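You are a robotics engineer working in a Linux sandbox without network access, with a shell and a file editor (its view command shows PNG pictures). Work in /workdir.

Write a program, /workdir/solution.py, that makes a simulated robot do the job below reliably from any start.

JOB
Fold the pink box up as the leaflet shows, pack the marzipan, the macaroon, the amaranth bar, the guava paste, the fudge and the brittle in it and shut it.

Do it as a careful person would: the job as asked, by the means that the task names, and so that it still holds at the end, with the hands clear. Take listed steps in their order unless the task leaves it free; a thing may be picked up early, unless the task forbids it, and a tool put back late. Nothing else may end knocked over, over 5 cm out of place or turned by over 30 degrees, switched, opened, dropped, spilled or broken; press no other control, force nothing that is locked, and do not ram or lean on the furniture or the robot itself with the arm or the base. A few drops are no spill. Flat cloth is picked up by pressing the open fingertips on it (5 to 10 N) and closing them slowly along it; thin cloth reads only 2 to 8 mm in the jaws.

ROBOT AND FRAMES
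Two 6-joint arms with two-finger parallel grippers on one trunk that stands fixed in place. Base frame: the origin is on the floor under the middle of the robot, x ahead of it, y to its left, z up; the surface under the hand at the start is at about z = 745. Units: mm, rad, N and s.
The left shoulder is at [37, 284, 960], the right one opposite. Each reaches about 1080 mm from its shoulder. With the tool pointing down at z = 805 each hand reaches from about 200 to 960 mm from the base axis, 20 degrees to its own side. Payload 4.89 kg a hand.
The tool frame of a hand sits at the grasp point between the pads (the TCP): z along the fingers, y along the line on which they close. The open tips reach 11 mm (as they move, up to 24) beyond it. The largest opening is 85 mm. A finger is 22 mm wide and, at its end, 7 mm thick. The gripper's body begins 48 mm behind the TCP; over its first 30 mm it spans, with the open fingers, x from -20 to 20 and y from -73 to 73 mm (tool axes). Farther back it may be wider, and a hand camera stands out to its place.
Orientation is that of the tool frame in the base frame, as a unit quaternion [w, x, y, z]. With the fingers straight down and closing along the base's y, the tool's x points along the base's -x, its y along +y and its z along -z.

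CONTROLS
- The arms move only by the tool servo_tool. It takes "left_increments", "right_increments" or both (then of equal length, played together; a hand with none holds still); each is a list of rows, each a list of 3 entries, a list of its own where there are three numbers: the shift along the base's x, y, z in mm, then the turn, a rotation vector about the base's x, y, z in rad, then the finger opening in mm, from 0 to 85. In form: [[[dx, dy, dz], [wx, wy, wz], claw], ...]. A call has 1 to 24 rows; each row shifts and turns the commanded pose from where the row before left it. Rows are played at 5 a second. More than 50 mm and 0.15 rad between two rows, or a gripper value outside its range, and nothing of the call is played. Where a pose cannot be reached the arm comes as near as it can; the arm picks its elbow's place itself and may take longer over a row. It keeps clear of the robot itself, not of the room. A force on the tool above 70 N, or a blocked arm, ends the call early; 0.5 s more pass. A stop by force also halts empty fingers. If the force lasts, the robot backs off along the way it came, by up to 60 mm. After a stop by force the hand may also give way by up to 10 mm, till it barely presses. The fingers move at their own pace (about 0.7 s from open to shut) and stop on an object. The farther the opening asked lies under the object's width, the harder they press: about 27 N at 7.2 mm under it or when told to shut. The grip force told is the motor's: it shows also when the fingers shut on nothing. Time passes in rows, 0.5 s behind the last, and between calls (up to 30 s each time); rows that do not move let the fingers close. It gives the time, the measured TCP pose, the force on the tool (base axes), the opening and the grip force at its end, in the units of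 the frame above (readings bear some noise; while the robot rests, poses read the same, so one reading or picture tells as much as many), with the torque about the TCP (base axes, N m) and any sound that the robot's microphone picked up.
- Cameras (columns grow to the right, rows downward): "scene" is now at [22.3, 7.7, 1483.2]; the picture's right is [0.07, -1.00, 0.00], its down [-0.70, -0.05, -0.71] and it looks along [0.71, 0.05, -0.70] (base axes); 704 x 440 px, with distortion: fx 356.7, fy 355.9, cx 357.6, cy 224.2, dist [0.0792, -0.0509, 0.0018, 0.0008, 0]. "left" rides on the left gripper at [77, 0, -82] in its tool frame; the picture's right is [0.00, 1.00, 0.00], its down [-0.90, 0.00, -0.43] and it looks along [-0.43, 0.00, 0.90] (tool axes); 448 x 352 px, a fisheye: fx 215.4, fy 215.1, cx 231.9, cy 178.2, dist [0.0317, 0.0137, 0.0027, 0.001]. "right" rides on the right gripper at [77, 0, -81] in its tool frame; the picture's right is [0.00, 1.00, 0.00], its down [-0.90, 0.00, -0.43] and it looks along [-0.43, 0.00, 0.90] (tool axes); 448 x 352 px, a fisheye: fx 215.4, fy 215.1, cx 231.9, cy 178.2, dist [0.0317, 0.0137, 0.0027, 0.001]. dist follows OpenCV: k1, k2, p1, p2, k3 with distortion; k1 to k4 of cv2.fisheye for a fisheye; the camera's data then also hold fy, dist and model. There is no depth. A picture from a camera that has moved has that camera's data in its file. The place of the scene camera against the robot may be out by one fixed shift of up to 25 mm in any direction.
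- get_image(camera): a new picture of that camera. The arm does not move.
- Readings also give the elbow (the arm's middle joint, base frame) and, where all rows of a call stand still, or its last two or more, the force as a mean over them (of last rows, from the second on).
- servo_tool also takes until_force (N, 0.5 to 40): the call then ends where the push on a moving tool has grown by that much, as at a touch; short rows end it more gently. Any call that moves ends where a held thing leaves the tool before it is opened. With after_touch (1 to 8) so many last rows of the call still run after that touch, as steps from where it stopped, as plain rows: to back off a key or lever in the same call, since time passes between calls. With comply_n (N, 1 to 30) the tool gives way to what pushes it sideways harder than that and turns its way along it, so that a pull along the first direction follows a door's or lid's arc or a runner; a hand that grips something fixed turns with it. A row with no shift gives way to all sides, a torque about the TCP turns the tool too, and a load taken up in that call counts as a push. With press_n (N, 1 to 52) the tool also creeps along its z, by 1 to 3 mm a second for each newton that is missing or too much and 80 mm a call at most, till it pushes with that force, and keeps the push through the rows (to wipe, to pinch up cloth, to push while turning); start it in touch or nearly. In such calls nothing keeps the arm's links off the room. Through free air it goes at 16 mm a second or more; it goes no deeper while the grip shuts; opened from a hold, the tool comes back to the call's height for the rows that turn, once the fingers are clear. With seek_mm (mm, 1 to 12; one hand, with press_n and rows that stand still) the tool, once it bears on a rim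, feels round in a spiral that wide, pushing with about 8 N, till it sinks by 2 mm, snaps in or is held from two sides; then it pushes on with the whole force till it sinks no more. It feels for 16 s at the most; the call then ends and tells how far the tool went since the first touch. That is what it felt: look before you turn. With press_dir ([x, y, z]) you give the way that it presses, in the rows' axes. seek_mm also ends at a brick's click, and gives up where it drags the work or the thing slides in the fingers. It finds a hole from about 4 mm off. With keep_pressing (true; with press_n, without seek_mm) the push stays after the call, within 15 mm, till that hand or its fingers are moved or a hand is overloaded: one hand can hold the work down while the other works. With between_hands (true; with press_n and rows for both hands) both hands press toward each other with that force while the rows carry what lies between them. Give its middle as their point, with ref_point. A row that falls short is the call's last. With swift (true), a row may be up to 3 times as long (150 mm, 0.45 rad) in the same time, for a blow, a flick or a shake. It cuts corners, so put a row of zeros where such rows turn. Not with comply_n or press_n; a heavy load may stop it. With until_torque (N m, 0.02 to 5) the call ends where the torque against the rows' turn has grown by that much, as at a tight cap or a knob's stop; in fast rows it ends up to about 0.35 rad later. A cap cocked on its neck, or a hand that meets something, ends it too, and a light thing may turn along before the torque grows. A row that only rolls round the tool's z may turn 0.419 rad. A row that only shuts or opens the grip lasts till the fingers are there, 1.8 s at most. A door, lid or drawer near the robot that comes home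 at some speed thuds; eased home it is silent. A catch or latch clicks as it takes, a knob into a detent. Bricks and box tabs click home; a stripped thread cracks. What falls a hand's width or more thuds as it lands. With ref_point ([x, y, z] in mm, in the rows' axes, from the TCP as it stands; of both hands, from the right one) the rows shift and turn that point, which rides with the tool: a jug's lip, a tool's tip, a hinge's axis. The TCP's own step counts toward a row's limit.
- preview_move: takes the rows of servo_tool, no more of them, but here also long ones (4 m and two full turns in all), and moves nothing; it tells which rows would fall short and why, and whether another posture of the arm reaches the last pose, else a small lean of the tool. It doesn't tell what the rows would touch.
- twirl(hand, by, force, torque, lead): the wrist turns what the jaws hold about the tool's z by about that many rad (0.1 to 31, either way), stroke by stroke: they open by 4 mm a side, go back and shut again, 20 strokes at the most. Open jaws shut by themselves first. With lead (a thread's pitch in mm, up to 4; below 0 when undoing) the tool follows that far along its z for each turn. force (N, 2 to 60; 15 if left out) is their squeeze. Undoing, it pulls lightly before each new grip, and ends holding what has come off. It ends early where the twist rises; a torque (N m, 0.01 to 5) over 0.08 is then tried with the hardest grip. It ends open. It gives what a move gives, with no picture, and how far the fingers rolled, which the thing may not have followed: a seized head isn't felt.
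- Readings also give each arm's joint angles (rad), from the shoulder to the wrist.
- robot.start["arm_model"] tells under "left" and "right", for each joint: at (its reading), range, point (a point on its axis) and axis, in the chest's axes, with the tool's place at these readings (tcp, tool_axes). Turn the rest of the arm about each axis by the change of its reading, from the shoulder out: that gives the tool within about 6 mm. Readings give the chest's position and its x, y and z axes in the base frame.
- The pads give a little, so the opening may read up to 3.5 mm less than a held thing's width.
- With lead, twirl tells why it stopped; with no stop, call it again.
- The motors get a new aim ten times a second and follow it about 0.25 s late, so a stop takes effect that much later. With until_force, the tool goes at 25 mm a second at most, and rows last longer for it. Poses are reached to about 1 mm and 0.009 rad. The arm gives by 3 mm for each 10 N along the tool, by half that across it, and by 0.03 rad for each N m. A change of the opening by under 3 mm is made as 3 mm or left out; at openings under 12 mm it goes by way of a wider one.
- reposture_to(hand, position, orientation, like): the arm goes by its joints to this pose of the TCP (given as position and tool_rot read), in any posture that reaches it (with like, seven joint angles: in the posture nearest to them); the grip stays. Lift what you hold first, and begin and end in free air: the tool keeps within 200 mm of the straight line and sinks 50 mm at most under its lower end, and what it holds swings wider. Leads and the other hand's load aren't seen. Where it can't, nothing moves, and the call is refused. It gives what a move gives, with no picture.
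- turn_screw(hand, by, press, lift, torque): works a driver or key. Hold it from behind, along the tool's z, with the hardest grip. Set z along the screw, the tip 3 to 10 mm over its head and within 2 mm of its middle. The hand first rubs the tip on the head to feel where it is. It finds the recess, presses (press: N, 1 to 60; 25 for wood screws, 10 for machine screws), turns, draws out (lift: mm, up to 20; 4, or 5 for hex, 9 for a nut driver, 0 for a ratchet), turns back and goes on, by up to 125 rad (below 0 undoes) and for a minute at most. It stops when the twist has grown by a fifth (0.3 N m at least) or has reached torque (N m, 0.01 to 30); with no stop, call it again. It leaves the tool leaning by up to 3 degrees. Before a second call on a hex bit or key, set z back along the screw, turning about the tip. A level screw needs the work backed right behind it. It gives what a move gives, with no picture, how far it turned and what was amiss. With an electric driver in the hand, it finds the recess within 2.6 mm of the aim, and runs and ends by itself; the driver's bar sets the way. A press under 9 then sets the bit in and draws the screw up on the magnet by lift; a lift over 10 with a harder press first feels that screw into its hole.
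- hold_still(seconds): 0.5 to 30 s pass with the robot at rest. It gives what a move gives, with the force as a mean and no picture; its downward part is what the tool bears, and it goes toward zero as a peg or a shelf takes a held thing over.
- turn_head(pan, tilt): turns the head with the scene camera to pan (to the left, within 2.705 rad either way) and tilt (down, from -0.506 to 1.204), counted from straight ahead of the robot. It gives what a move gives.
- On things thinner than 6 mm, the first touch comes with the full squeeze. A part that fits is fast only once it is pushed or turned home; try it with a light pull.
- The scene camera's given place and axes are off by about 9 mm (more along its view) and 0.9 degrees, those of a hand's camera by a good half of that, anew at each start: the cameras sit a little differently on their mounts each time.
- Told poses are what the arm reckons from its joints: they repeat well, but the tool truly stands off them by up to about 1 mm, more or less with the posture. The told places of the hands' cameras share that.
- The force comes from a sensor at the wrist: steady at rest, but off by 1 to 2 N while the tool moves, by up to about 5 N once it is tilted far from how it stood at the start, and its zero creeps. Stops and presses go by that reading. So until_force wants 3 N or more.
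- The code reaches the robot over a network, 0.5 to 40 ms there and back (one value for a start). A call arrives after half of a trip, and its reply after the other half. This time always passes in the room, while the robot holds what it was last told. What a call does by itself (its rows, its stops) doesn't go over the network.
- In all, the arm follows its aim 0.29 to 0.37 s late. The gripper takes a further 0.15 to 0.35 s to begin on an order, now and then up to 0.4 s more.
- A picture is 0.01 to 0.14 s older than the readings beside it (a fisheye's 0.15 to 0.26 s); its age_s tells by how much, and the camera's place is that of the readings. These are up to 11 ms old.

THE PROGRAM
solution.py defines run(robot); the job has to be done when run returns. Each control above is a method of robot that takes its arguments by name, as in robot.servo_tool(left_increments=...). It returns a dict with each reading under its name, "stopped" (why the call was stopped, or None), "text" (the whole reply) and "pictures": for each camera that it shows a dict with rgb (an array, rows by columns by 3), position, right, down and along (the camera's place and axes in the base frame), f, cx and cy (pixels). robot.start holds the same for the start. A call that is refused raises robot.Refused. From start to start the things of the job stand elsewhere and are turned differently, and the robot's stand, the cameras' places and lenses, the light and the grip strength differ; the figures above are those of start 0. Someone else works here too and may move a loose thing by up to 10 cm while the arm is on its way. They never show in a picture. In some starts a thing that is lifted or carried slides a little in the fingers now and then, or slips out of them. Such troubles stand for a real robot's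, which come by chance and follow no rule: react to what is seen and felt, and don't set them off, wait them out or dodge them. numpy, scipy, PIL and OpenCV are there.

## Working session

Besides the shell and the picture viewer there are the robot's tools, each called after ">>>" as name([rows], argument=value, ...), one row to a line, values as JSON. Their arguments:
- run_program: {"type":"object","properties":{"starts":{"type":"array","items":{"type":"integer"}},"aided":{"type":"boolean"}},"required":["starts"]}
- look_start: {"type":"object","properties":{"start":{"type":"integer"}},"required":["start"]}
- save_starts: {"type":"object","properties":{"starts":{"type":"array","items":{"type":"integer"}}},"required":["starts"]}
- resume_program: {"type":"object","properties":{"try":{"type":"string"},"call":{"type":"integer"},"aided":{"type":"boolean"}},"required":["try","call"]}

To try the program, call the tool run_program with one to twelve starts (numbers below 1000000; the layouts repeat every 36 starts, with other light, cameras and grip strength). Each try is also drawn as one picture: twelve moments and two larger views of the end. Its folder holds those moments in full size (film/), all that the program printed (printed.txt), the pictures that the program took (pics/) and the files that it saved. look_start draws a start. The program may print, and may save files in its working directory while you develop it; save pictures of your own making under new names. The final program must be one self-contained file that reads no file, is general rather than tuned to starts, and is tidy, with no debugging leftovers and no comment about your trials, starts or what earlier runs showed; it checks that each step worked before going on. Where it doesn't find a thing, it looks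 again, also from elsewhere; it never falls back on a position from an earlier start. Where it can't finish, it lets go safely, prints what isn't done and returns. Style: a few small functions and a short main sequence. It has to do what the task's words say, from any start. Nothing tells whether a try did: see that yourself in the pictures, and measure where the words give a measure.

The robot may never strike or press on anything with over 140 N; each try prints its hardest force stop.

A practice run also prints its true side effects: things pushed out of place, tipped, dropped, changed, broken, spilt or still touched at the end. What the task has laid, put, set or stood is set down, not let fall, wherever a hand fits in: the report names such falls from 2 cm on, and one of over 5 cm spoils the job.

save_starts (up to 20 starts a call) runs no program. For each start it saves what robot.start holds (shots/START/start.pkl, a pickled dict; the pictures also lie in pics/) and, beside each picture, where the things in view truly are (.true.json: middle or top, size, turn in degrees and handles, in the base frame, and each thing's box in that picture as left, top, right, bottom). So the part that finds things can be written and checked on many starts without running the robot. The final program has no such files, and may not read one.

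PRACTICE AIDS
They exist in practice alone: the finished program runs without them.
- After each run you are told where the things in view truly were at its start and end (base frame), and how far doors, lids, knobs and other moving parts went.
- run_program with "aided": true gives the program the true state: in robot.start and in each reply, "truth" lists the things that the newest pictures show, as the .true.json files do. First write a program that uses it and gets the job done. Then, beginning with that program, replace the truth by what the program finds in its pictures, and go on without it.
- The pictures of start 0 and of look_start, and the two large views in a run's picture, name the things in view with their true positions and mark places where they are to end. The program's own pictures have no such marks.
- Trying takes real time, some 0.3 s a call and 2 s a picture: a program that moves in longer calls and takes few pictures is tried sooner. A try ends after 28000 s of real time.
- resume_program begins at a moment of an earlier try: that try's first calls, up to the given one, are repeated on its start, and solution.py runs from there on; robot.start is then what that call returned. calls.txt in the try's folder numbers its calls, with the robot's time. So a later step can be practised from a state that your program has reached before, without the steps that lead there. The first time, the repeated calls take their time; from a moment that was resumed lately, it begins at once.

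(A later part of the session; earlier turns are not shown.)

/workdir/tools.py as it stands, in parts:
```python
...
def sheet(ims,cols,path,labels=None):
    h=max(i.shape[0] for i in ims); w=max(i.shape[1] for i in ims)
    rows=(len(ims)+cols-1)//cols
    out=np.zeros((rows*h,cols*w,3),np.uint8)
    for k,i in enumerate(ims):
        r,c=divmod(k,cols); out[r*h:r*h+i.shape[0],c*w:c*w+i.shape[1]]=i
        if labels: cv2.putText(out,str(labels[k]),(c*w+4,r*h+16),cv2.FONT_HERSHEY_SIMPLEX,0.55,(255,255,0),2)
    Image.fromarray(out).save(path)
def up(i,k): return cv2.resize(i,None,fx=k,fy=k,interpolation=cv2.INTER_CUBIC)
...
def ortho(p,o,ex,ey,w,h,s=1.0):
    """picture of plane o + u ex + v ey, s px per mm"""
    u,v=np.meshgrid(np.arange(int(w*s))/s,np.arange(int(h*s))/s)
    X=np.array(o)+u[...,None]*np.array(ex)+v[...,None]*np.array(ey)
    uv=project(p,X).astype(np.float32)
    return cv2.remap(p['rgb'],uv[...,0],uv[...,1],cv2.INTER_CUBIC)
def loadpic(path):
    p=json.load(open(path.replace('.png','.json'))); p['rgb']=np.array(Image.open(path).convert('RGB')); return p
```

View /workdir/view/a.png

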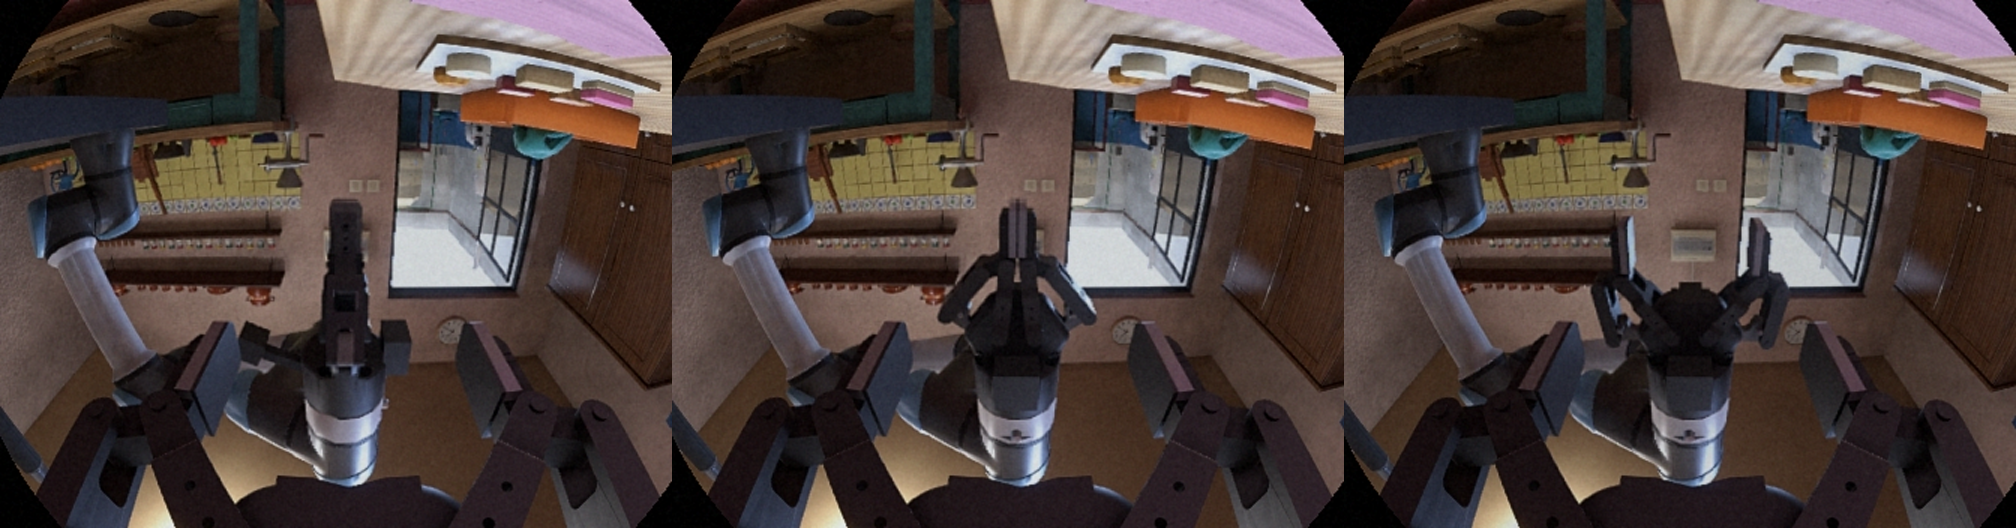

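```bash
cd /workdir; python3 -c "
from tools import *
import glob
f=[x for x in sorted(glob.glob('runs/004_start0/pics/*.png'))[3:] if 'left' in x]
ims=[]
for x in f:
    p=loadpic(x)
    im=ortho(p,[600.7-110,-0.1,900.1+200],[1,0,0],[0,0,-1],220,240,2.5)
    im=(255*(im/255.)**0.55).astype(np.uint8)
    for v in range(-100,110,20): cv2.line(im,(int((v+110)*2.5),0),(int((v+110)*2.5),600),(0,255,255) if v else (255,0,0),1) if v%100==0 else None; cv2.putText(im,str(v),(int((v+110)*2.5)-8,595),0,.4,(255,255,0)); [cv2.circle(im,(int((v+110)*2.5),int((200-w)*2.5)),1,(0,255,0),-1) for w in range(-40,200,20)]
    for w in range(-20,200,20): cv2.putText(im,str(w),(0,int((200-w)*2.5)+4),0,.4,(255,255,0))
    ims.append(im)
sheet(ims,3,'view/a.png')"
```

```text
(no output)
```

View /workdir/view/a.png

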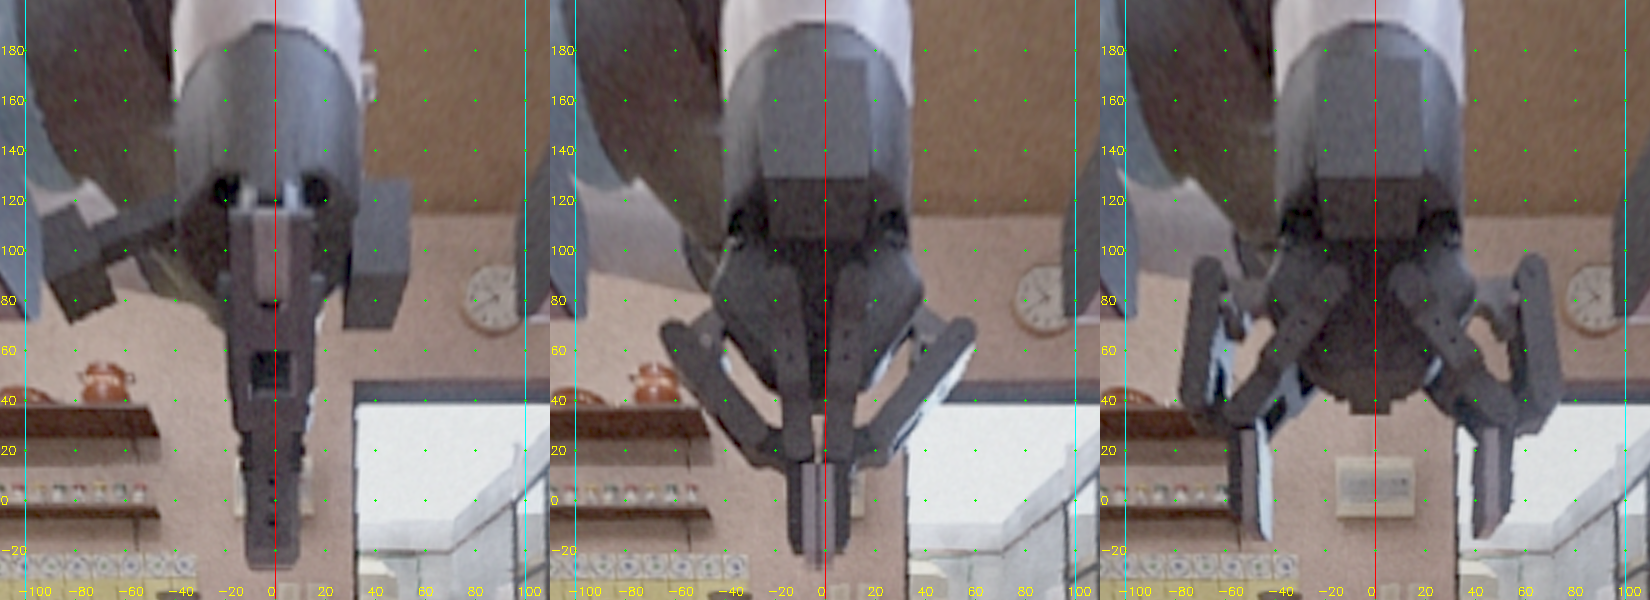

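```bash
cd /workdir; cat > lib1.py <<'E'
import numpy as np, cv2
from scipy.spatial.transform import Rotation as Rot
def quat2R(q): return Rot.from_quat([q[1],q[2],q[3],q[0]]).as_matrix()
def R2quat(R):
    x,y,z,w=Rot.from_matrix(R).as_quat(); return [w,x,y,z]
def rx(a): return Rot.from_euler('x',a,degrees=True).as_matrix()
def ry(a): return Rot.from_euler('y',a,degrees=True).as_matrix()
def rz(a): return Rot.from_euler('z',a,degrees=True).as_matrix()
def V(*a): return np.array(a,float)
sin=lambda a:np.sin(np.radians(a)); cos=lambda a:np.cos(np.radians(a))
DOWN=np.diag([-1.,1,-1])
H=('left','right')
def tiplen(g): return np.interp(g,[0,20,40,60,73,85],[24.1,24.3,22.6,19.1,15.6,11.2])
class Bot:
    def __init__(s,robot):
        s.r=robot; s.last=robot.start; s.claw={h:min(85.,max(0,robot.start[h+'_finger_gap'])) for h in H}
        s.cmd={h:s.pose(h) for h in H}; s.o=V(0,0,0); s.B=np.eye(3); s.truth=robot.start.get('truth',[])
    def pose(s,h): return np.array(s.last[h+'_position'],float),quat2R(s.last[h+'_tool_rot'])
    def sync(s,h): s.cmd[h]=s.pose(h)
    def rows(s,h,way,step,turn):
        p,R=s.cmd[h]; c=s.claw[h]; out=[]
        for w in way:
            R2=s.B@w[1] if w[1] is not None else R
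            c=w[2] if len(w)>2 and w[2] is not None else c
            pt=w[3] if len(w)>3 else V(0,0,tiplen(c))
            p2=s.o+s.B@np.array(w[0],float)-R2@pt if w[0] is not None else p
            rv=Rot.from_matrix(R2@R.T).as_rotvec()
            n=max(1,int(np.ceil(max(np.linalg.norm(p2-p)/step,np.linalg.norm(rv)/turn))))
            for k in range(1,n+1): out.append((p+(p2-p)*k/n,Rot.from_rotvec(rv*k/n).as_matrix()@R,c))
            p,R=p2,R2
        return out
    def move(s,ways,step=45.,turn=0.14,**kw):
        P={h:s.rows(h,w,step,turn) for h,w in ways.items()}
        n=max(len(v) for v in P.values())
        for h in P: P[h]+=[P[h][-1]]*(n-len(P[h]))
        for i in range(0,n,24):
            a={}
            for h in P:
                p,R=s.cmd[h]; rows=[]
                for p2,R2,c in P[h][i:i+24]:
                    rows.append([(p2-p).tolist(),Rot.from_matrix(R2@R.T).as_rotvec().tolist(),float(c)]); p,R=p2,R2
                a[h+'_increments']=rows; s.cmd[h]=(p,R); s.claw[h]=c
            s.last=s.r.servo_tool(**a,**kw); s.truth=s.last.get('truth',[])
            if s.last['stopped']:
                if 'as was asked' not in s.last['stopped']: print('STOPPED',s.last['stopped'])
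                for h in P: s.sync(h)
                break
            extra=[l for l in s.last['text'].split('\n') if not l.startswith(('t:','left','right','chest','head'))]
            if extra: print('   NOTE',extra)
        return s.last
    def go(s,h,*way,**kw): return s.move({h:way},**kw)
    def still(s,t=0.5): s.last=s.r.hold_still(seconds=t); s.truth=s.last.get('truth',[])
    def pic(s,c):
        r=s.r.get_image(camera=c); s.truth=r.get('truth',[]); return r['pictures'][c]
    def tip(s,h):
        p,R=s.pose(h); return s.B.T@(p+R[:,2]*tiplen(s.last[h+'_finger_gap'])-s.o)
    def F(s,h): return s.B.T@np.array(s.last[h+'_force'])
    def frame(s):
        b=[t for t in s.truth if t['name']=='pink box'][0]
        s.o=V(b['centre'][0],b['centre'][1],745.); s.B=rz(b['yaw'])
    def show(s,tag='',h=None):
        r=s.last; o=f"{tag}"
        for k in H:
            if h in (None,k): o+=f" |{k[0]} {np.round(s.tip(k),1).tolist()} F{np.round(s.F(k),1).tolist()} g{r[k+'_finger_gap']:.0f}".replace(', ',' ')
        print(o,angles(s.truth))
def angles(T):
    o=''
    for t in T:
        if t['name']=='pink box': o+=f"box {t['centre'][0]:.0f} {t['centre'][1]:.0f} y{t['yaw']:.0f} "+(f"z{t['centre'][2]} t{t['tilt']} " if t['tilt'] else '')
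    for t in sorted(T,key=lambda t:t['name']):
        if 'now' in t and abs(t['now'])>0.5: o+=f"{''.join(w[0] for w in t['name'].split()[2:]) if t['name']!='pink box lid' else 'lid'}={t['now']:.0f} "
    return o
E
cat > exp.py <<'E'
def run(robot):
    b=Bot(robot); b.frame()
    RL=rx(-30)@DOWN
    RR=rx(15)@ry(-10)@DOWN
    RR=ry(-10)@DOWN
    b.move({'left':[([40,60,60],RL,0)],'right':[([-150,-40,200],RR,0),([-150,-40,40],RR,0)]})
    b.go('left',([40,60,12],RL,0)); b.go('left',([40,60,-3],RL,0),step=2,until_force=4)
    p=b.tip('left'); b.go('left',(p-[0,0,5],RL,0)); b.show('hold')
    E=V(-11,0,24.1)
    b.go('right',([-147,-40,10],RR,0,E)); b.go('right',([-147,-40,-3],RR,0,E),step=2,until_force=4); b.show('table')
    p,R=b.pose('right'); e=b.B.T@(p+R@E-b.o); print(e)
    z0=e[2]+0.3
    b.go('right',([-147,-40,z0],RR,0,E)); b.go('right',([-135,-40,z0],RR,0,E),step=1,until_force=3); b.show('edge')
    p,R=b.pose('right'); e=b.B.T@(p+R@E-b.o); print(e)
    r=-e[0]-91.5-1.0
    b.go('right',([-91.5-r,-40,z0],RR,0,E),(None,None),(None,None)); b.show('in')
    for a in (3,6,10,15,20,30,40,50,60):
        b.go('right',([-91.5-r*cos(a),-40,z0+r*sin(a)-a/10],RR,0,E),(None,None),(None,None),step=3); b.show(f'a{a}','right')
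    b.pic('scene'); b.pic('right')
    def at(a,r=42): return V(-91.5-r*cos(a)-1.5*sin(a),-40,1.5+r*sin(a)-1.5*cos(a))
    prev=60
    for top in (70,90,110,130,150):
        for a in range(prev,top+1,10):
            b.go('right',(at(a),RR,0,E),(None,None),(None,None),step=5); b.show(f'a{a}','right')
        b.go('right',*[(at(a),RR,0,E) for a in range(top,top-60,-10)],step=5); b.show('back','right')
        b.still(5); b.show('wait','right')
        prev=top-40
    b.pic('scene'); b.pic('right')
E
cat lib1.py exp.py > solution.py
```

```text
(no output)
```

>>> run_program(starts=[0], aided=true)

```text
start 0: the program ran to its end; ended at 116 s after 62 calls; force stops 0; side effects: sweets box is still touched; picture: runs/005_start0/film.png
truly, at the start (base frame, mm): pink box middle [745.0, 204.0, 746.0], turned -7.0 degrees; marzipan middle [713.0, -93.0, 762.0], turned 10.0 degrees; pink box inside top [746.0, 206.0, 748.0], turned -7.0 degrees; macaroon middle [720.0, -164.0, 764.0], turned 3.0 degrees; amaranth bar middle [791.0, -85.0, 763.0], turned 12.0 degrees; guava paste middle [798.0, -157.0, 763.0], turned 10.0 degrees; fudge middle [868.0, -77.0, 763.0], turned 3.0 degrees; brittle middle [875.0, -149.0, 762.0], turned 12.0 degrees; pink box left side middle [630.0, 218.0, 746.0], turned to 0.0 degrees (shut 90.0, open 0.0); pink box left front ear middle [615.0, 96.0, 746.0], turned to -0.0 degrees (shut 90.0, open 0.0); pink box front wall middle [731.0, 83.0, 746.0], turned to -0.0 degrees (shut 90.0, open 0.0); pink box left back ear middle [644.0, 338.0, 746.0], turned to 0.0 degrees (shut 90.0, open 0.0); pink box wall top middle [728.0, 55.0, 746.0], turned to -0.0 degrees (shut 90.0, open 0.0); pink box inner wall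 middle [724.0, 27.0, 746.0], turned to 0.0 degrees (shut 90.0, open 0.0); pink box back wall middle [760.0, 325.0, 746.0], turned to -0.0 degrees (shut 90.0, open 0.0); pink box right side middle [861.0, 190.0, 746.0], turned to 0.0 degrees (shut 90.0, open 0.0)
truly, at the end (base frame, mm): pink box middle [745.0, 204.0, 746.0], turned -7.0 degrees; marzipan middle [713.0, -93.0, 762.0], turned 10.0 degrees; pink box inside top [746.0, 206.0, 748.0], turned -7.0 degrees; macaroon middle [720.0, -164.0, 764.0], turned 3.0 degrees; amaranth bar middle [791.0, -85.0, 763.0], turned 12.0 degrees; guava paste middle [798.0, -157.0, 763.0], turned 10.0 degrees; fudge middle [868.0, -77.0, 763.0], turned 3.0 degrees; brittle middle [875.0, -149.0, 762.0], turned 12.0 degrees; pink box back wall middle [760.0, 325.0, 746.0], turned to 0.0 degrees (shut 90.0, open 0.0); pink box left side middle [630.0, 218.0, 746.0], turned to 0.0 degrees (shut 90.0, open 0.0); pink box right back ear middle [875.0, 311.0, 747.0], turned to 0.0 degrees (shut 90.0, open 0.0); pink box left front ear middle [615.0, 96.0, 747.0], turned to -0.0 degrees (shut 90.0, open 0.0); pink box right side middle [861.0, 190.0, 747.0], turned to 0.0 degrees (shut 90.0, open 0.0); pink box front wall middle [731.0, 83.0, 746.0], turned to -0.0 degrees (shut 90.0, open 0.0); pink box wall top middle [728.0, 55.0, 746.0], turned to 0.0 degrees (shut 90.0, open 0.0); pink box left back ear middle [644.0, 338.0, 747.0], turned to 0.0 degrees (shut 90.0, open 0.0)
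truly, parts that move: pink box left side turns from 90 (shut) to 0 (open) degrees: 0 at the start, 0 to 0 on the way, 0 at the end; pink box left front ear turns from 90 (shut) to 0 (open) degrees: -0 at the start, -0 to -0 on the way, -0 at the end; pink box front wall turns from 90 (shut) to 0 (open) degrees: -0 at the start, -0 to -0 on the way, -0 at the end; pink box left back ear turns from 90 (shut) to 0 (open) degrees: 0 at the start, 0 to 0 on the way, 0 at the end; pink box wall top turns from 90 (shut) to 0 (open) degrees: -0 at the start, -0 to -0 on the way, 0 at the end; pink box inner wall turns from 90 (shut) to 0 (open) degrees: 0 at the start, 0 to 0 on the way, 0 at the end; pink box back wall turns from 90 (shut) to 0 (open) degrees: -0 at the start, -0 to -0 on the way, 0 at the end; pink box right side turns from 90 (shut) to 0 (open) degrees: 0 at the start, 0 to 0 on the way, 0 at the end
 
a70 |r [-117.8 -40.1 38.0] F[-0.5 -0.2 0.0] g0 box 745 204 y-7 
back |r [-142.4 -40.5 12.2] F[-0.2 0.4 -0.5] g0 box 745 204 y-7 
wait |r [-142.3 -40.5 12.2] F[0.1 0.2 -0.1] g0 box 745 204 y-7 
a30 |r [-139.6 -39.9 18.7] F[-0.0 -0.5 -0.7] g0 box 745 204 y-7 
a40 |r [-135.9 -39.8 25.0] F[-0.1 -0.4 -0.5] g0 box 745 204 y-7 
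a50 |r [-130.0 -40.1 30.6] F[0.1 -0.2 -0.5] g0 box 745 204 y-7 
a60 |r [-124.9 -40.7 34.6] F[-0.2 -0.2 -0.4] g0 box 745 204 y-7 
a70 |r [-118.1 -40.2 38.4] F[-0.2 -0.1 -0.3] g0 box 745 204 y-7 
a80 |r [-111.5 -40.7 40.3] F[-0.2 -0.1 -0.6] g0 box 745 204 y-7 
a90 |r [-103.5 -40.5 41.6] F[0.0 0.0 -0.1] g0 box 745 204 y-7 
back |r [-135.0 -40.2 25.1] F[0.8 0.2 0.1] g0 box 745 204 y-7 
wait |r [-135.0 -40.2 25.1] F[0.6 0.2 -0.1] g0 box 745 204 y-7 
a50 |r [-130.5 -40.3 30.1] F[0.2 0.3 -0.5] g0 box 745 204 y-7 
a60 |r [-124.6 -40.4 35.2] F[-0.2 0.1 -0.7] g0 box 745 204 y-7 
a70 |r [-118.8 -40.4 38.3] F[-0.4 -0.5 -0.5] g0 box 745 204 y-7 
a80 |r [-111.1 -40.6 40.3] F[-0.2 0.1 -0.2] g0 box 745 204 y-7 
a90 |r [-104.1 -40.0 40.9] F[-0.0 0.1 -0.3] g0 box 745 204 y-7 
a100 |r [-96.8 -40.3 41.0] F[0.1 0.0 0.1] g0 box 745 204 y-7 
a110 |r [-90.1 -39.8 39.7] F[0.2 0.4 -0.2] g0 box 745 204 y-7 
back |r [-124.8 -40.2 35.0] F[0.2 0.0 -0.1] g0 box 745 204 y-7 
wait |r [-124.8 -40.1 35.0] F[0.3 -0.1 0.2] g0 box 745 204 y-7 
a70 |r [-117.8 -40.6 38.3] F[-0.3 -0.1 -1.0] g0 box 745 204 y-7 
a80 |r [-111.4 -40.6 40.2] F[-0.2 -0.0 -0.4] g0 box 745 204 y-7 
a90 |r [-103.8 -40.3 41.7] F[0.0 0.0 -1.0] g0 box 745 204 y-7 
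a100 |r [-96.9 -39.9 40.7] F[-0.3 -0.1 -0.5] g0 box 745 204 y-7 
a110 |r [-89.4 -40.3 39.2] F[-0.5 -0.4 -0.1] g0 box 745 204 y-7 
a120 |r [-83.4 -40.1 36.5] F[0.2 -0.1 -0.2] g0 box 745 204 y-7 
a130 |r [-76.3 -40.3 32.4] F[-0.2 0.1 -0.3] g0 box 745 204 y-7 
back |r [-111.2 -40.7 40.4] F[0.5 -0.2 -0.3] g0 box 745 204 y-7 
wait |r [-111.1 -40.8 40.3] F[0.5 -0.0 -0.3] g0 box 745 204 y-7 
a90 |r [-104.2 -40.3 41.5] F[0.0 0.0 -0.2] g0 box 745 204 y-7 
a100 |r [-96.6 -40.7 40.6] F[0.1 0.0 -0.1] g0 box 745 204 y-7 
a110 |r [-89.9 -40.0 39.4] F[-0.3 0.5 -0.4] g0 box 745 204 y-7 
a120 |r [-83.6 -39.9 36.6] F[0.0 0.0 -0.5] g0 box 745 204 y-7 
a130 |r [-76.3 -40.1 32.6] F[-0.1 0.1 -0.1] g0 box 745 204 y-7 
a140 |r [-71.7 -40.1 28.0] F[-0.2 -0.3 0.0] g0 box 745 204 y-7 
a150 |r [-66.7 -40.5 22.2] F[-0.2 0.2 -0.1] g0 box 745 204 y-7 
back |r [-96.1 -40.0 40.8] F[0.4 -0.2 -0.4] g0 box 745 204 y-7 
wait |r [-96.1 -40.0 40.9] F[0.2 0.0 -0.5] g0 box 745 204 y-7
```

```bash
cd /workdir; head -18 runs/005_start0/printed.txt | cut -c1-170; cat > v.py <<'E'
import sys,glob
from tools import *
# usage: v.py run [pattern] [scale] [cols] [start:stop]
d=sorted(glob.glob(f'/workdir/runs/{sys.argv[1]}*'))[0]
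pat=sys.argv[2] if len(sys.argv)>2 else ''
k=float(sys.argv[3]) if len(sys.argv)>3 else 1
cols=int(sys.argv[4]) if len(sys.argv)>4 else 3
f=[x for x in sorted(glob.glob(d+'/pics/*.png'),key=lambda x:int(x.split('/')[-1].split('_')[0])) if pat in x.split('/')[-1] and '/000_' not in x]
if len(sys.argv)>5: f=eval('f['+sys.argv[5]+']')
ims=[]
for x in f:
    i=np.array(Image.open(x).convert('RGB'))
    if 'scene' in x: i=up(i[100:320,200:480],1.6)
    else: i=i[::-1,::-1].copy()
    ims.append(up(i,k))
sheet(ims,cols,'/workdir/view/a.png',[x.split('/')[-1][:-4] for x in f])
E
python3 v.py 005
```

```text
hold |l [40.3 59.8 3.4] F[-2.2 -0.6 7.8] g0 |r [-150.2 -39.4 40.1] F[0.3 -0.3 0.0] g0 box 745 204 y-7 
table |l [40.1 59.5 4.3] F[0.5 -0.2 0.9] g0 |r [-157.9 -39.4 0.7] F[0.2 0.3 0.4] g0 box 745 204 y-7 
[-147.04861124  -39.40976048    2.60834884]
edge |l [40.1 59.5 4.4] F[0.9 0.2 -0.7] g0 |r [-154.9 -39.9 1.0] F[0.4 -0.8 1.3] g0 box 745 204 y-7 
[-144.060545    -39.94963092    2.90834884]
in |l [40.1 59.6 4.5] F[0.9 0.2 -1.1] g0 |r [-154.8 -39.8 1.0] F[-1.6 -1.4 2.6] g0 box 745 204 y-7 
a3 |r [-153.3 -40.6 3.3] F[-0.1 -0.4 -0.6] g0 box 745 204 y-7 
a6 |r [-153.4 -40.5 5.4] F[0.4 0.2 -0.4] g0 box 745 204 y-7 
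a10 |r [-153.5 -40.5 8.4] F[0.1 0.1 -0.7] g0 box 745 204 y-7 
a15 |r [-152.0 -40.2 12.2] F[0.1 -0.5 -0.6] g0 box 745 204 y-7 
a20 |r [-150.8 -39.9 16.0] F[0.0 -0.3 -0.6] g0 box 745 204 y-7 
a30 |r [-147.0 -40.4 23.0] F[-0.3 -0.2 -0.8] g0 box 745 204 y-7 
a40 |r [-142.2 -40.1 29.9] F[0.1 -0.3 -0.4] g0 box 745 204 y-7 
a50 |r [-135.6 -40.3 34.7] F[0.0 -0.4 -0.9] g0 box 745 204 y-7 
a60 |r [-127.8 -40.1 39.5] F[0.2 0.2 -0.7] g0 box 745 204 y-7 
a60 |r [-125.0 -40.4 35.1] F[-0.0 0.1 -0.5] g0 box 745 204 y-7 
a70 |r [-117.8 -40.1 38.0] F[-0.5 -0.2 0.0] g0 box 745 204 y-7 
back |r [-142.4 -40.5 12.2] F[-0.2 0.4 -0.5] g0 box 745 204 y-7 
```

View /workdir/view/a.png

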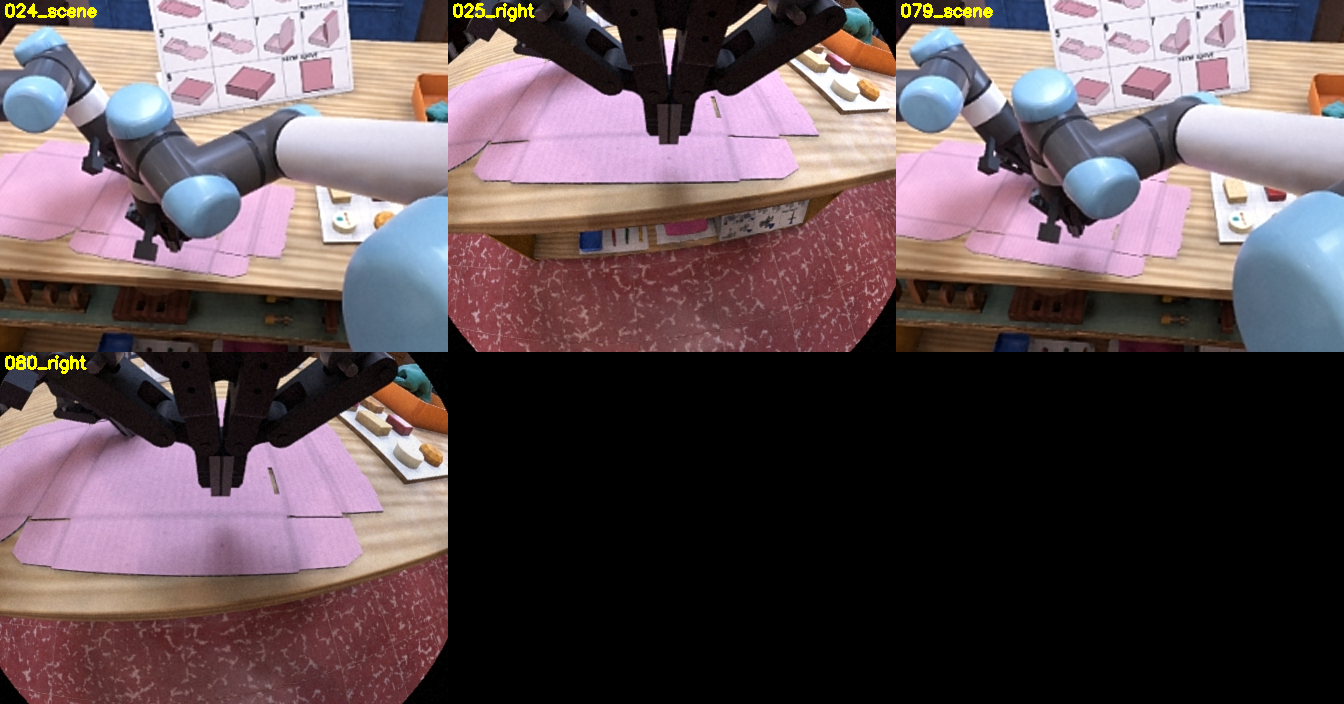

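```bash
cd /workdir; cat >> lib1.py <<'E'
def hold(b,h,p,R,g=0,n=12):
    p=np.array(p,float)
    b.go(h,(p+[0,0,6],R,g)); b.go(h,(p-[0,0,6],R,g),step=2,until_force=4)
    b.go(h,(None,None),(None,None),(None,None),press_n=n,press_dir=[0,0,-1],keep_pressing=True)
def at(b,h,E):
    p,R=b.pose(h); return b.B.T@(p+R@E-b.o)
E
cat > exp.py <<'E'
def run(robot):
    b=Bot(robot); b.frame()
    RL=rx(-30)@DOWN
    b.move({'left':[([40,60,60],RL,0)],'right':[([-150,-40,200],DOWN,0),([-160,-40,40],DOWN,0)]})
    hold(b,'left',[40,60,3],RL); b.show('hold')
    W=[(None,None)]*2
    for RR,g,E in ((ry(-1)@DOWN,0,V(-11,0,24.1)),(ry(-15)@rz(90)@DOWN,60,V(0,30,19.1))):
        b.go('right',([-147,-40,40],RR,g,E),([-147,-40,8],RR,g,E)); b.go('right',([-147,-40,-3],RR,g,E),step=2,until_force=4); b.show('table')
        e=at(b,'right',E); print(e)
        z0=e[2]+0.5
        for x in (-147,-143,-142,-141,-140):
            b.go('right',([x,-40,z0],RR,g,E),*W,step=2); b.show(f'x{x} {at(b,"right",E).round(1)}')
        r=140-91.5
        for a in (3,6,10,15,20,30,40):
            b.go('right',([-91.5-r*cos(a),-40,z0+r*sin(a)-a/10],RR,g,E),*W,step=3); b.show(f'a{a}','right')
        b.pic('right')
        b.go('right',([-150,-40,30],RR,g,E),*W); b.show('off')
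E
cat lib1.py exp.py > solution.py
```

```text
(no output)
```

>>> run_program(starts=[0], aided=true)

```text
start 0: the program ran to its end; ended at 54 s after 36 calls; force stops 0; side effects: sweets box is still touched; picture: runs/006_start0/film.png
truly, at the start (base frame, mm): pink box middle [745.0, 204.0, 746.0], turned -7.0 degrees; marzipan middle [713.0, -93.0, 762.0], turned 10.0 degrees; pink box inside top [746.0, 206.0, 748.0], turned -7.0 degrees; macaroon middle [720.0, -164.0, 764.0], turned 3.0 degrees; amaranth bar middle [791.0, -85.0, 763.0], turned 12.0 degrees; guava paste middle [798.0, -157.0, 763.0], turned 10.0 degrees; fudge middle [868.0, -77.0, 763.0], turned 3.0 degrees; brittle middle [875.0, -149.0, 762.0], turned 12.0 degrees; pink box left side middle [630.0, 218.0, 746.0], turned to 0.0 degrees (shut 90.0, open 0.0); pink box left front ear middle [615.0, 96.0, 746.0], turned to -0.0 degrees (shut 90.0, open 0.0); pink box front wall middle [731.0, 83.0, 746.0], turned to -0.0 degrees (shut 90.0, open 0.0); pink box left back ear middle [644.0, 338.0, 746.0], turned to 0.0 degrees (shut 90.0, open 0.0); pink box wall top middle [728.0, 55.0, 746.0], turned to -0.0 degrees (shut 90.0, open 0.0); pink box inner wall middle [724.0, 27.0, 746.0], turned to 0.0 degrees (shut 90.0, open 0.0); pink box back wall middle [760.0, 325.0, 746.0], turned to -0.0 degrees (shut 90.0, open 0.0); pink box right side middle [861.0, 190.0, 746.0], turned to 0.0 degrees (shut 90.0, open 0.0)
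truly, at the end (base frame, mm): pink box middle [746.0, 204.0, 746.0], turned -7.0 degrees; marzipan middle [713.0, -93.0, 762.0], turned 10.0 degrees; pink box inside top [746.0, 206.0, 748.0], turned -7.0 degrees; macaroon middle [720.0, -164.0, 764.0], turned 3.0 degrees; amaranth bar middle [791.0, -85.0, 763.0], turned 12.0 degrees; guava paste middle [798.0, -157.0, 763.0], turned 10.0 degrees; fudge middle [868.0, -77.0, 763.0], turned 3.0 degrees; brittle middle [875.0, -149.0, 762.0], turned 12.0 degrees; pink box left side middle [630.0, 218.0, 747.0], turned to 0.0 degrees (shut 90.0, open 0.0); pink box back wall middle [760.0, 325.0, 746.0], turned to 0.1 degrees (shut 90.0, open 0.0); pink box right back ear middle [876.0, 311.0, 747.0], turned to 0.1 degrees (shut 90.0, open 0.0); pink box left front ear middle [616.0, 96.0, 747.0], turned to -0.0 degrees (shut 90.0, open 0.0); pink box right side middle [862.0, 190.0, 747.0], turned to 0.1 degrees (shut 90.0, open 0.0); pink box front wall middle [731.0, 83.0, 747.0], turned to -0.0 degrees (shut 90.0, open 0.0); pink box left back ear middle [644.0, 338.0, 747.0], turned to 0.0 degrees (shut 90.0, open 0.0); pink box lid middle [774.0, 441.0, 747.0], turned to -0.0 degrees (shut 90.0, open 0.0)
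truly, parts that move: pink box left side turns from 90 (shut) to 0 (open) degrees: 0 at the start, 0 to 0 on the way, 0 at the end; pink box left front ear turns from 90 (shut) to 0 (open) degrees: -0 at the start, -0 to -0 on the way, -0 at the end; pink box front wall turns from 90 (shut) to 0 (open) degrees: -0 at the start, -0 to -0 on the way, -0 at the end; pink box left back ear turns from 90 (shut) to 0 (open) degrees: 0 at the start, 0 to 0 on the way, 0 at the end; pink box wall top turns from 90 (shut) to 0 (open) degrees: -0 at the start, -0 to -0 on the way, -0 at the end; pink box inner wall turns from 90 (shut) to 0 (open) degrees: 0 at the start, 0 to 0 on the way, 0 at the end; pink box back wall turns from 90 (shut) to 0 (open) degrees: -0 at the start, -0 to 0.1 on the way, 0.1 at the end; pink box right side turns from 90 (shut) to 0 (open) degrees: 0 at the start, 0 to 0.1 on the way, 0.1 at the end
3.2] F[-2.4 -0.9 12.5] g0 |r [-158.6 -40.5 1.4] F[-0.5 -0.3 -0.2] g0 box 746 204 y-7 
x-143 [-143.7  -39.7    2.3] |l [40.2 59.9 3.2] F[-2.5 -1.1 12.3] g0 |r [-154.7 -39.7 2.1] F[-0.2 0.2 0.0] g0 box 746 204 y-7 
x-142 [-143.   -40.     2.8] |l [40.2 59.9 3.2] F[-2.3 -1.0 12.3] g0 |r [-154.0 -40.0 2.6] F[-0.4 -0.1 -0.2] g0 box 746 204 y-7 
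x-141 [-142.2  -39.7    1.7] |l [40.2 59.9 3.2] F[-2.4 -1.1 12.6] g0 |r [-153.2 -39.7 1.5] F[-0.2 -0.2 -0.4] g0 box 746 204 y-7 
x-140 [-140.9  -40.7    2.5] |l [40.3 59.9 3.2] F[-2.2 -1.0 12.2] g0 |r [-151.9 -40.6 2.3] F[-0.5 -0.2 -0.1] g0 box 746 204 y-7 
a3 |r [-151.7 -40.6 4.3] F[-0.9 -0.1 -0.2] g0 box 746 204 y-7 
a6 |r [-151.8 -40.4 6.6] F[-0.2 -0.1 -0.4] g0 box 746 204 y-7 
a10 |r [-151.0 -40.5 8.6] F[0.1 -0.1 -0.7] g0 box 746 204 y-7 
a15 |r [-150.0 -40.1 12.8] F[-0.1 0.3 -0.3] g0 box 746 204 y-7 
a20 |r [-148.6 -40.2 16.1] F[-0.1 0.1 -0.5] g0 box 746 204 y-7 
a30 |r [-145.5 -40.0 22.4] F[-0.4 0.3 -0.4] g0 box 746 204 y-7 
a40 |r [-140.5 -40.2 29.2] F[-0.3 0.1 -0.4] g0 box 746 204 y-7 
off |l [40.4 60.0 3.2] F[-1.8 -0.7 12.3] g0 |r [-161.6 -40.4 31.1] F[0.2 0.3 -0.3] g0 box 746 204 y-7 
table |l [40.5 60.0 3.2] F[-1.6 -0.7 12.2] g0 |r [-118.8 -40.1 9.1] F[0.7 0.1 0.3] g60 box 746 204 y-7 
[-147.77821294  -39.89361961    1.19231911]
x-147 [-146.7  -39.9    1.7] |l [40.5 60.0 3.2] F[-1.2 -0.8 12.2] g0 |r [-117.8 -39.9 9.6] F[-0.2 -0.2 -0.2] g60 box 746 204 y-7 
x-143 [-142.6  -40.     1.5] |l [40.5 60.0 3.2] F[-1.3 -0.8 12.1] g0 |r [-113.6 -40.0 9.4] F[-0.2 -0.1 0.3] g60 box 746 204 y-7 
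x-142 [-141.9  -40.     1.4] |l [40.5 60.0 3.2] F[-1.3 -0.8 12.1] g0 |r [-112.9 -40.0 9.3] F[-0.3 -0.2 -0.4] g60 box 746 204 y-7 
x-141 [-140.9  -40.1    1.7] |l [40.5 60.0 3.2] F[-1.2 -0.8 12.2] g0 |r [-112.0 -40.1 9.6] F[0.1 -0.2 -0.4] g60 box 746 204 y-7 
x-140 [-139.8  -39.9    1.4] |l [40.5 60.0 3.2] F[-1.3 -0.8 12.2] g0 |r [-110.8 -39.8 9.3] F[-0.1 -0.2 -0.1] g60 box 746 204 y-7 
a3 |r [-110.5 -40.0 11.8] F[0.2 -0.2 -0.3] g60 box 746 204 y-7 
a6 |r [-110.9 -40.0 14.3] F[0.0 -0.4 -0.6] g60 box 746 204 y-7 
a10 |r [-109.7 -39.8 16.8] F[0.0 -0.4 -0.9] g60 box 746 204 y-7 
a15 |r [-109.1 -39.8 20.3] F[0.0 -0.4 -0.8] g60 box 746 204 y-7 
a20 |r [-107.7 -39.7 23.7] F[0.1 -0.4 -0.6] g60 box 746 204 y-7 
a30 |r [-104.1 -39.7 30.6] F[0.2 -0.4 -1.0] g60 box 746 204 y-7 
a40 |r [-99.4 -39.7 36.7] F[0.5 -0.3 -0.8] g60 box 746 204 y-7 
off |l [40.6 60.1 3.2] F[-0.9 -0.7 12.0] g0 |r [-120.4 -39.7 38.1] F[1.1 0.1 -0.2] g60 box 746 204 y-7
```

```bash
cd /workdir; cat > exp.py <<'E'
def run(robot):
    b=Bot(robot); b.frame()
    RL=rx(-30)@DOWN
    b.move({'left':[([40,60,60],RL,0)],'right':[([-150,-40,200],DOWN,0),([-160,-40,40],DOWN,0)]})
    hold(b,'left',[40,60,3],RL); b.show('hold')
    W=[(None,None)]*2
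    for RR,g,E in ((ry(-15)@rz(90)@DOWN,60,V(0,30,19.1)),):
        b.go('right',([-147,-40,40],RR,g,E),([-147,-40,8],RR,g,E)); b.go('right',([-147,-40,-3],RR,g,E),step=2,until_force=4); b.show('table')
        e=at(b,'right',E); print(e)
        z0=e[2]
        for x in range(-141,-130):
            b.go('right',([x,-40,z0],RR,g,E),*W,step=2); b.show(f'x{x} {at(b,"right",E).round(1)}','right')
            if b.F('right')[0]<-4: break
        r=-x-91.5
        for a in (3,6,10,15,20,30,40,50,60):
            b.go('right',([-91.5-r*cos(a),-40,z0+r*sin(a)-a/20],RR,g,E),*W,step=3); b.show(f'a{a}','right')
        b.pic('right')
        b.go('right',([-150,-40,30],RR,g,E),*W); b.show('off')
E
cat lib1.py exp.py > solution.py
```

```text
(no output)
```

>>> run_program(starts=[0], aided=true)

```text
start 0: the program ran to its end; ended at 37 s after 23 calls; force stops 0; side effects: sweets box is still touched; picture: runs/007_start0/film.png
truly, at the start (base frame, mm): pink box middle [745.0, 204.0, 746.0], turned -7.0 degrees; marzipan middle [713.0, -93.0, 762.0], turned 10.0 degrees; pink box inside top [746.0, 206.0, 748.0], turned -7.0 degrees; macaroon middle [720.0, -164.0, 764.0], turned 3.0 degrees; amaranth bar middle [791.0, -85.0, 763.0], turned 12.0 degrees; guava paste middle [798.0, -157.0, 763.0], turned 10.0 degrees; fudge middle [868.0, -77.0, 763.0], turned 3.0 degrees; brittle middle [875.0, -149.0, 762.0], turned 12.0 degrees; pink box left side middle [630.0, 218.0, 746.0], turned to 0.0 degrees (shut 90.0, open 0.0); pink box left front ear middle [615.0, 96.0, 746.0], turned to -0.0 degrees (shut 90.0, open 0.0); pink box front wall middle [731.0, 83.0, 746.0], turned to -0.0 degrees (shut 90.0, open 0.0); pink box left back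 ear middle [644.0, 338.0, 746.0], turned to 0.0 degrees (shut 90.0, open 0.0); pink box wall top middle [728.0, 55.0, 746.0], turned to -0.0 degrees (shut 90.0, open 0.0); pink box inner wall middle [724.0, 27.0, 746.0], turned to 0.0 degrees (shut 90.0, open 0.0); pink box back wall middle [760.0, 325.0, 746.0], turned to -0.0 degrees (shut 90.0, open 0.0); pink box right side middle [861.0, 190.0, 746.0], turned to 0.0 degrees (shut 90.0, open 0.0)
truly, at the end (base frame, mm): pink box middle [747.0, 204.0, 746.0], turned -6.0 degrees; marzipan middle [713.0, -93.0, 762.0], turned 10.0 degrees; pink box inside top [748.0, 206.0, 748.0], turned -6.0 degrees; macaroon middle [720.0, -164.0, 764.0], turned 3.0 degrees; amaranth bar middle [791.0, -85.0, 763.0], turned 12.0 degrees; guava paste middle [798.0, -157.0, 763.0], turned 10.0 degrees; fudge middle [868.0, -77.0, 763.0], turned 3.0 degrees; brittle middle [875.0, -149.0, 762.0], turned 12.0 degrees; pink box left side middle [631.0, 217.0, 747.0], turned to 0.4 degrees (shut 90.0, open 0.0); pink box back wall middle [761.0, 325.0, 746.0], turned to 0.1 degrees (shut 90.0, open 0.0); pink box right back ear middle [877.0, 311.0, 747.0], turned to 0.1 degrees (shut 90.0, open 0.0); pink box left front ear middle [618.0, 95.0, 747.0], turned to -0.0 degrees (shut 90.0, open 0.0); pink box right side middle [863.0, 191.0, 747.0], turned to 0.1 degrees (shut 90.0, open 0.0); pink box front wall middle [734.0, 83.0, 747.0], turned to -0.0 degrees (shut 90.0, open 0.0); pink box left back ear middle [645.0, 337.0, 747.0], turned to 0.0 degrees (shut 90.0, open 0.0); pink box lid middle [774.0, 441.0, 747.0], turned to -0.0 degrees (shut 90.0, open 0.0)
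truly, parts that move: pink box left side turns from 90 (shut) to 0 (open) degrees: 0 at the start, 0 to 6.3 on the way, 0.4 at the end; pink box left front ear turns from 90 (shut) to 0 (open) degrees: -0 at the start, -0 to -0 on the way, -0 at the end; pink box front wall turns from 90 (shut) to 0 (open) degrees: -0 at the start, -0 to -0 on the way, -0 at the end; pink box left back ear turns from 90 (shut) to 0 (open) degrees: 0 at the start, 0 to 0 on the way, 0 at the end; pink box wall top turns from 90 (shut) to 0 (open) degrees: -0 at the start, -0 to -0 on the way, -0 at the end; pink box inner wall turns from 90 (shut) to 0 (open) degrees: 0 at the start, 0 to 0 on the way, 0 at the end; pink box back wall turns from 90 (shut) to 0 (open) degrees: -0 at the start, -0 to 0.1 on the way, 0.1 at the end; pink box right side turns from 90 (shut) to 0 (open) degrees: 0 at the start, 0 to 0.1 on the way, 0.1 at the end
hold |l [39.8 59.9 3.1] F[-3.8 -1.1 14.7] g0 |r [-161.2 -40.2 40.3] F[0.2 -0.3 0.1] g0 box 745 204 y-7 
table |l [39.9 59.9 3.2] F[-2.9 -0.9 12.7] g0 |r [-118.6 -40.8 9.1] F[0.2 -0.6 0.5] g60 box 746 204 y-7 
[-147.614392    -40.68476337    1.29099089]
x-141 [-141.8  -39.7    1.3] |r [-112.9 -39.6 9.4] F[-1.0 -0.6 1.8] g61 box 746 204 y-7 
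x-140 [-140.6  -39.3    1.1] |r [-111.7 -39.2 9.2] F[-1.2 -0.7 2.1] g61 box 746 204 y-7 
x-139 [-139.4  -39.9    1. ] |r [-110.5 -39.8 9.1] F[-1.1 -0.5 1.9] g61 box 746 204 y-7 
x-138 [-139.3  -39.9    1. ] |r [-110.3 -39.7 9.0] F[-2.0 -0.4 1.5] g61 box 746 204 y-7 
x-137 [-138.7  -40.     1.2] |r [-109.8 -39.9 9.3] F[-3.4 -1.3 0.3] g61 box 746 204 y-7 
x-136 [-138.   -39.9    1.1] |r [-109.1 -39.7 9.2] F[-4.5 -1.7 0.3] g61 box 746 204 y-7 
a3 |r [-108.5 -40.0 10.7] F[-4.4 -1.8 -0.9] g61 box 747 204 y-7 ls=1 
a6 |r [-108.0 -39.9 12.3] F[-4.4 -2.1 -1.8] g61 box 747 204 y-7 ls=4 
a10 |r [-107.5 -40.1 15.0] F[-4.7 -2.0 -2.2] g61 box 747 204 y-6 ls=6 
a15 |r [-105.6 -39.7 19.6] F[-0.1 -0.3 -0.6] g60 box 747 204 y-6 
a20 |r [-104.4 -39.9 23.5] F[-0.1 -0.2 -0.6] g60 box 747 204 y-6 
a30 |r [-101.2 -39.2 29.1] F[0.0 -0.3 -0.9] g60 box 747 204 y-6 
a40 |r [-96.6 -39.4 35.5] F[0.1 -0.2 -0.6] g60 box 747 204 y-6 
a50 |r [-91.2 -39.3 40.6] F[0.1 0.1 -0.6] g60 box 747 204 y-6 
a60 |r [-85.0 -39.3 45.0] F[-0.0 -0.5 -0.2] g60 box 747 204 y-6 
off |l [41.3 60.5 3.3] F[0.9 0.0 11.9] g0 |r [-120.7 -39.8 37.9] F[0.4 -0.5 0.0] g60 box 747 204 y-6
```

```bash
cd /workdir; cat > exp.py <<'E'
def run(robot):
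    b=Bot(robot); b.frame()
    RL=rx(-35)@rz(90)@DOWN
    b.move({'left':[([20,30,60],RL,60)],'right':[([-150,-40,200],DOWN,0),([-160,-40,40],DOWN,0)]})
    hold(b,'left',[20,30,9],RL,60,30); b.show('hold')
    W=[(None,None)]*2
    Y=-20
    RR,g,E=ry(-8)@rz(90)@DOWN,0,V(0,-7,24.1)
    b.go('right',([-147,Y,40],RR,g,E),([-147,Y,8],RR,g,E)); b.go('right',([-147,Y,-3],RR,g,E),step=2,until_force=4); b.show('table')
    e=at(b,'right',E); print(e)
    z0=e[2]
    for x in range(-140,-120,2):
        b.go('right',([x,Y,z0],RR,g,E),*W,step=2); b.show(f'x{x} {at(b,"right",E).round(1)}','right')
        if b.F('right')[0]<-11: break
    r=-x-91.5; d=48-r
    for a in (3,6,10,15,20,30,40,50,60):
        b.go('right',([-91.5-r*cos(a),Y,z0+r*sin(a)],RR,g,E),*W,step=3); b.show(f'a{a}','right')
    b.pic('right')
    b.go('right',([-140,Y,50],RR,g,E),([-160,Y,40],RR,g,E),*W); b.show('off')
    b.still(5); b.show('wait','right')
    def P(a,r=40): return V(-91.5-r*cos(a)-1.5*sin(a),Y,1.5+r*sin(a)-1.5*cos(a))
    prev=20; b.go('right',([-160,Y,8],RR,g,E),(P(10),RR,g,E))
    for top in (70,110,140):
        for a in range(prev,top+1,10):
            b.go('right',(P(a),RR,0,E),*W,step=5); b.show(f'a{a}','right')
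        b.go('right',*[(P(a),RR,0,E) for a in range(top,top-60,-10)],step=5); b.show('back','right')
        b.still(10); b.show('wait','right')
        prev=top-30
E
cat lib1.py exp.py > solution.py
```

```text
(no output)
```

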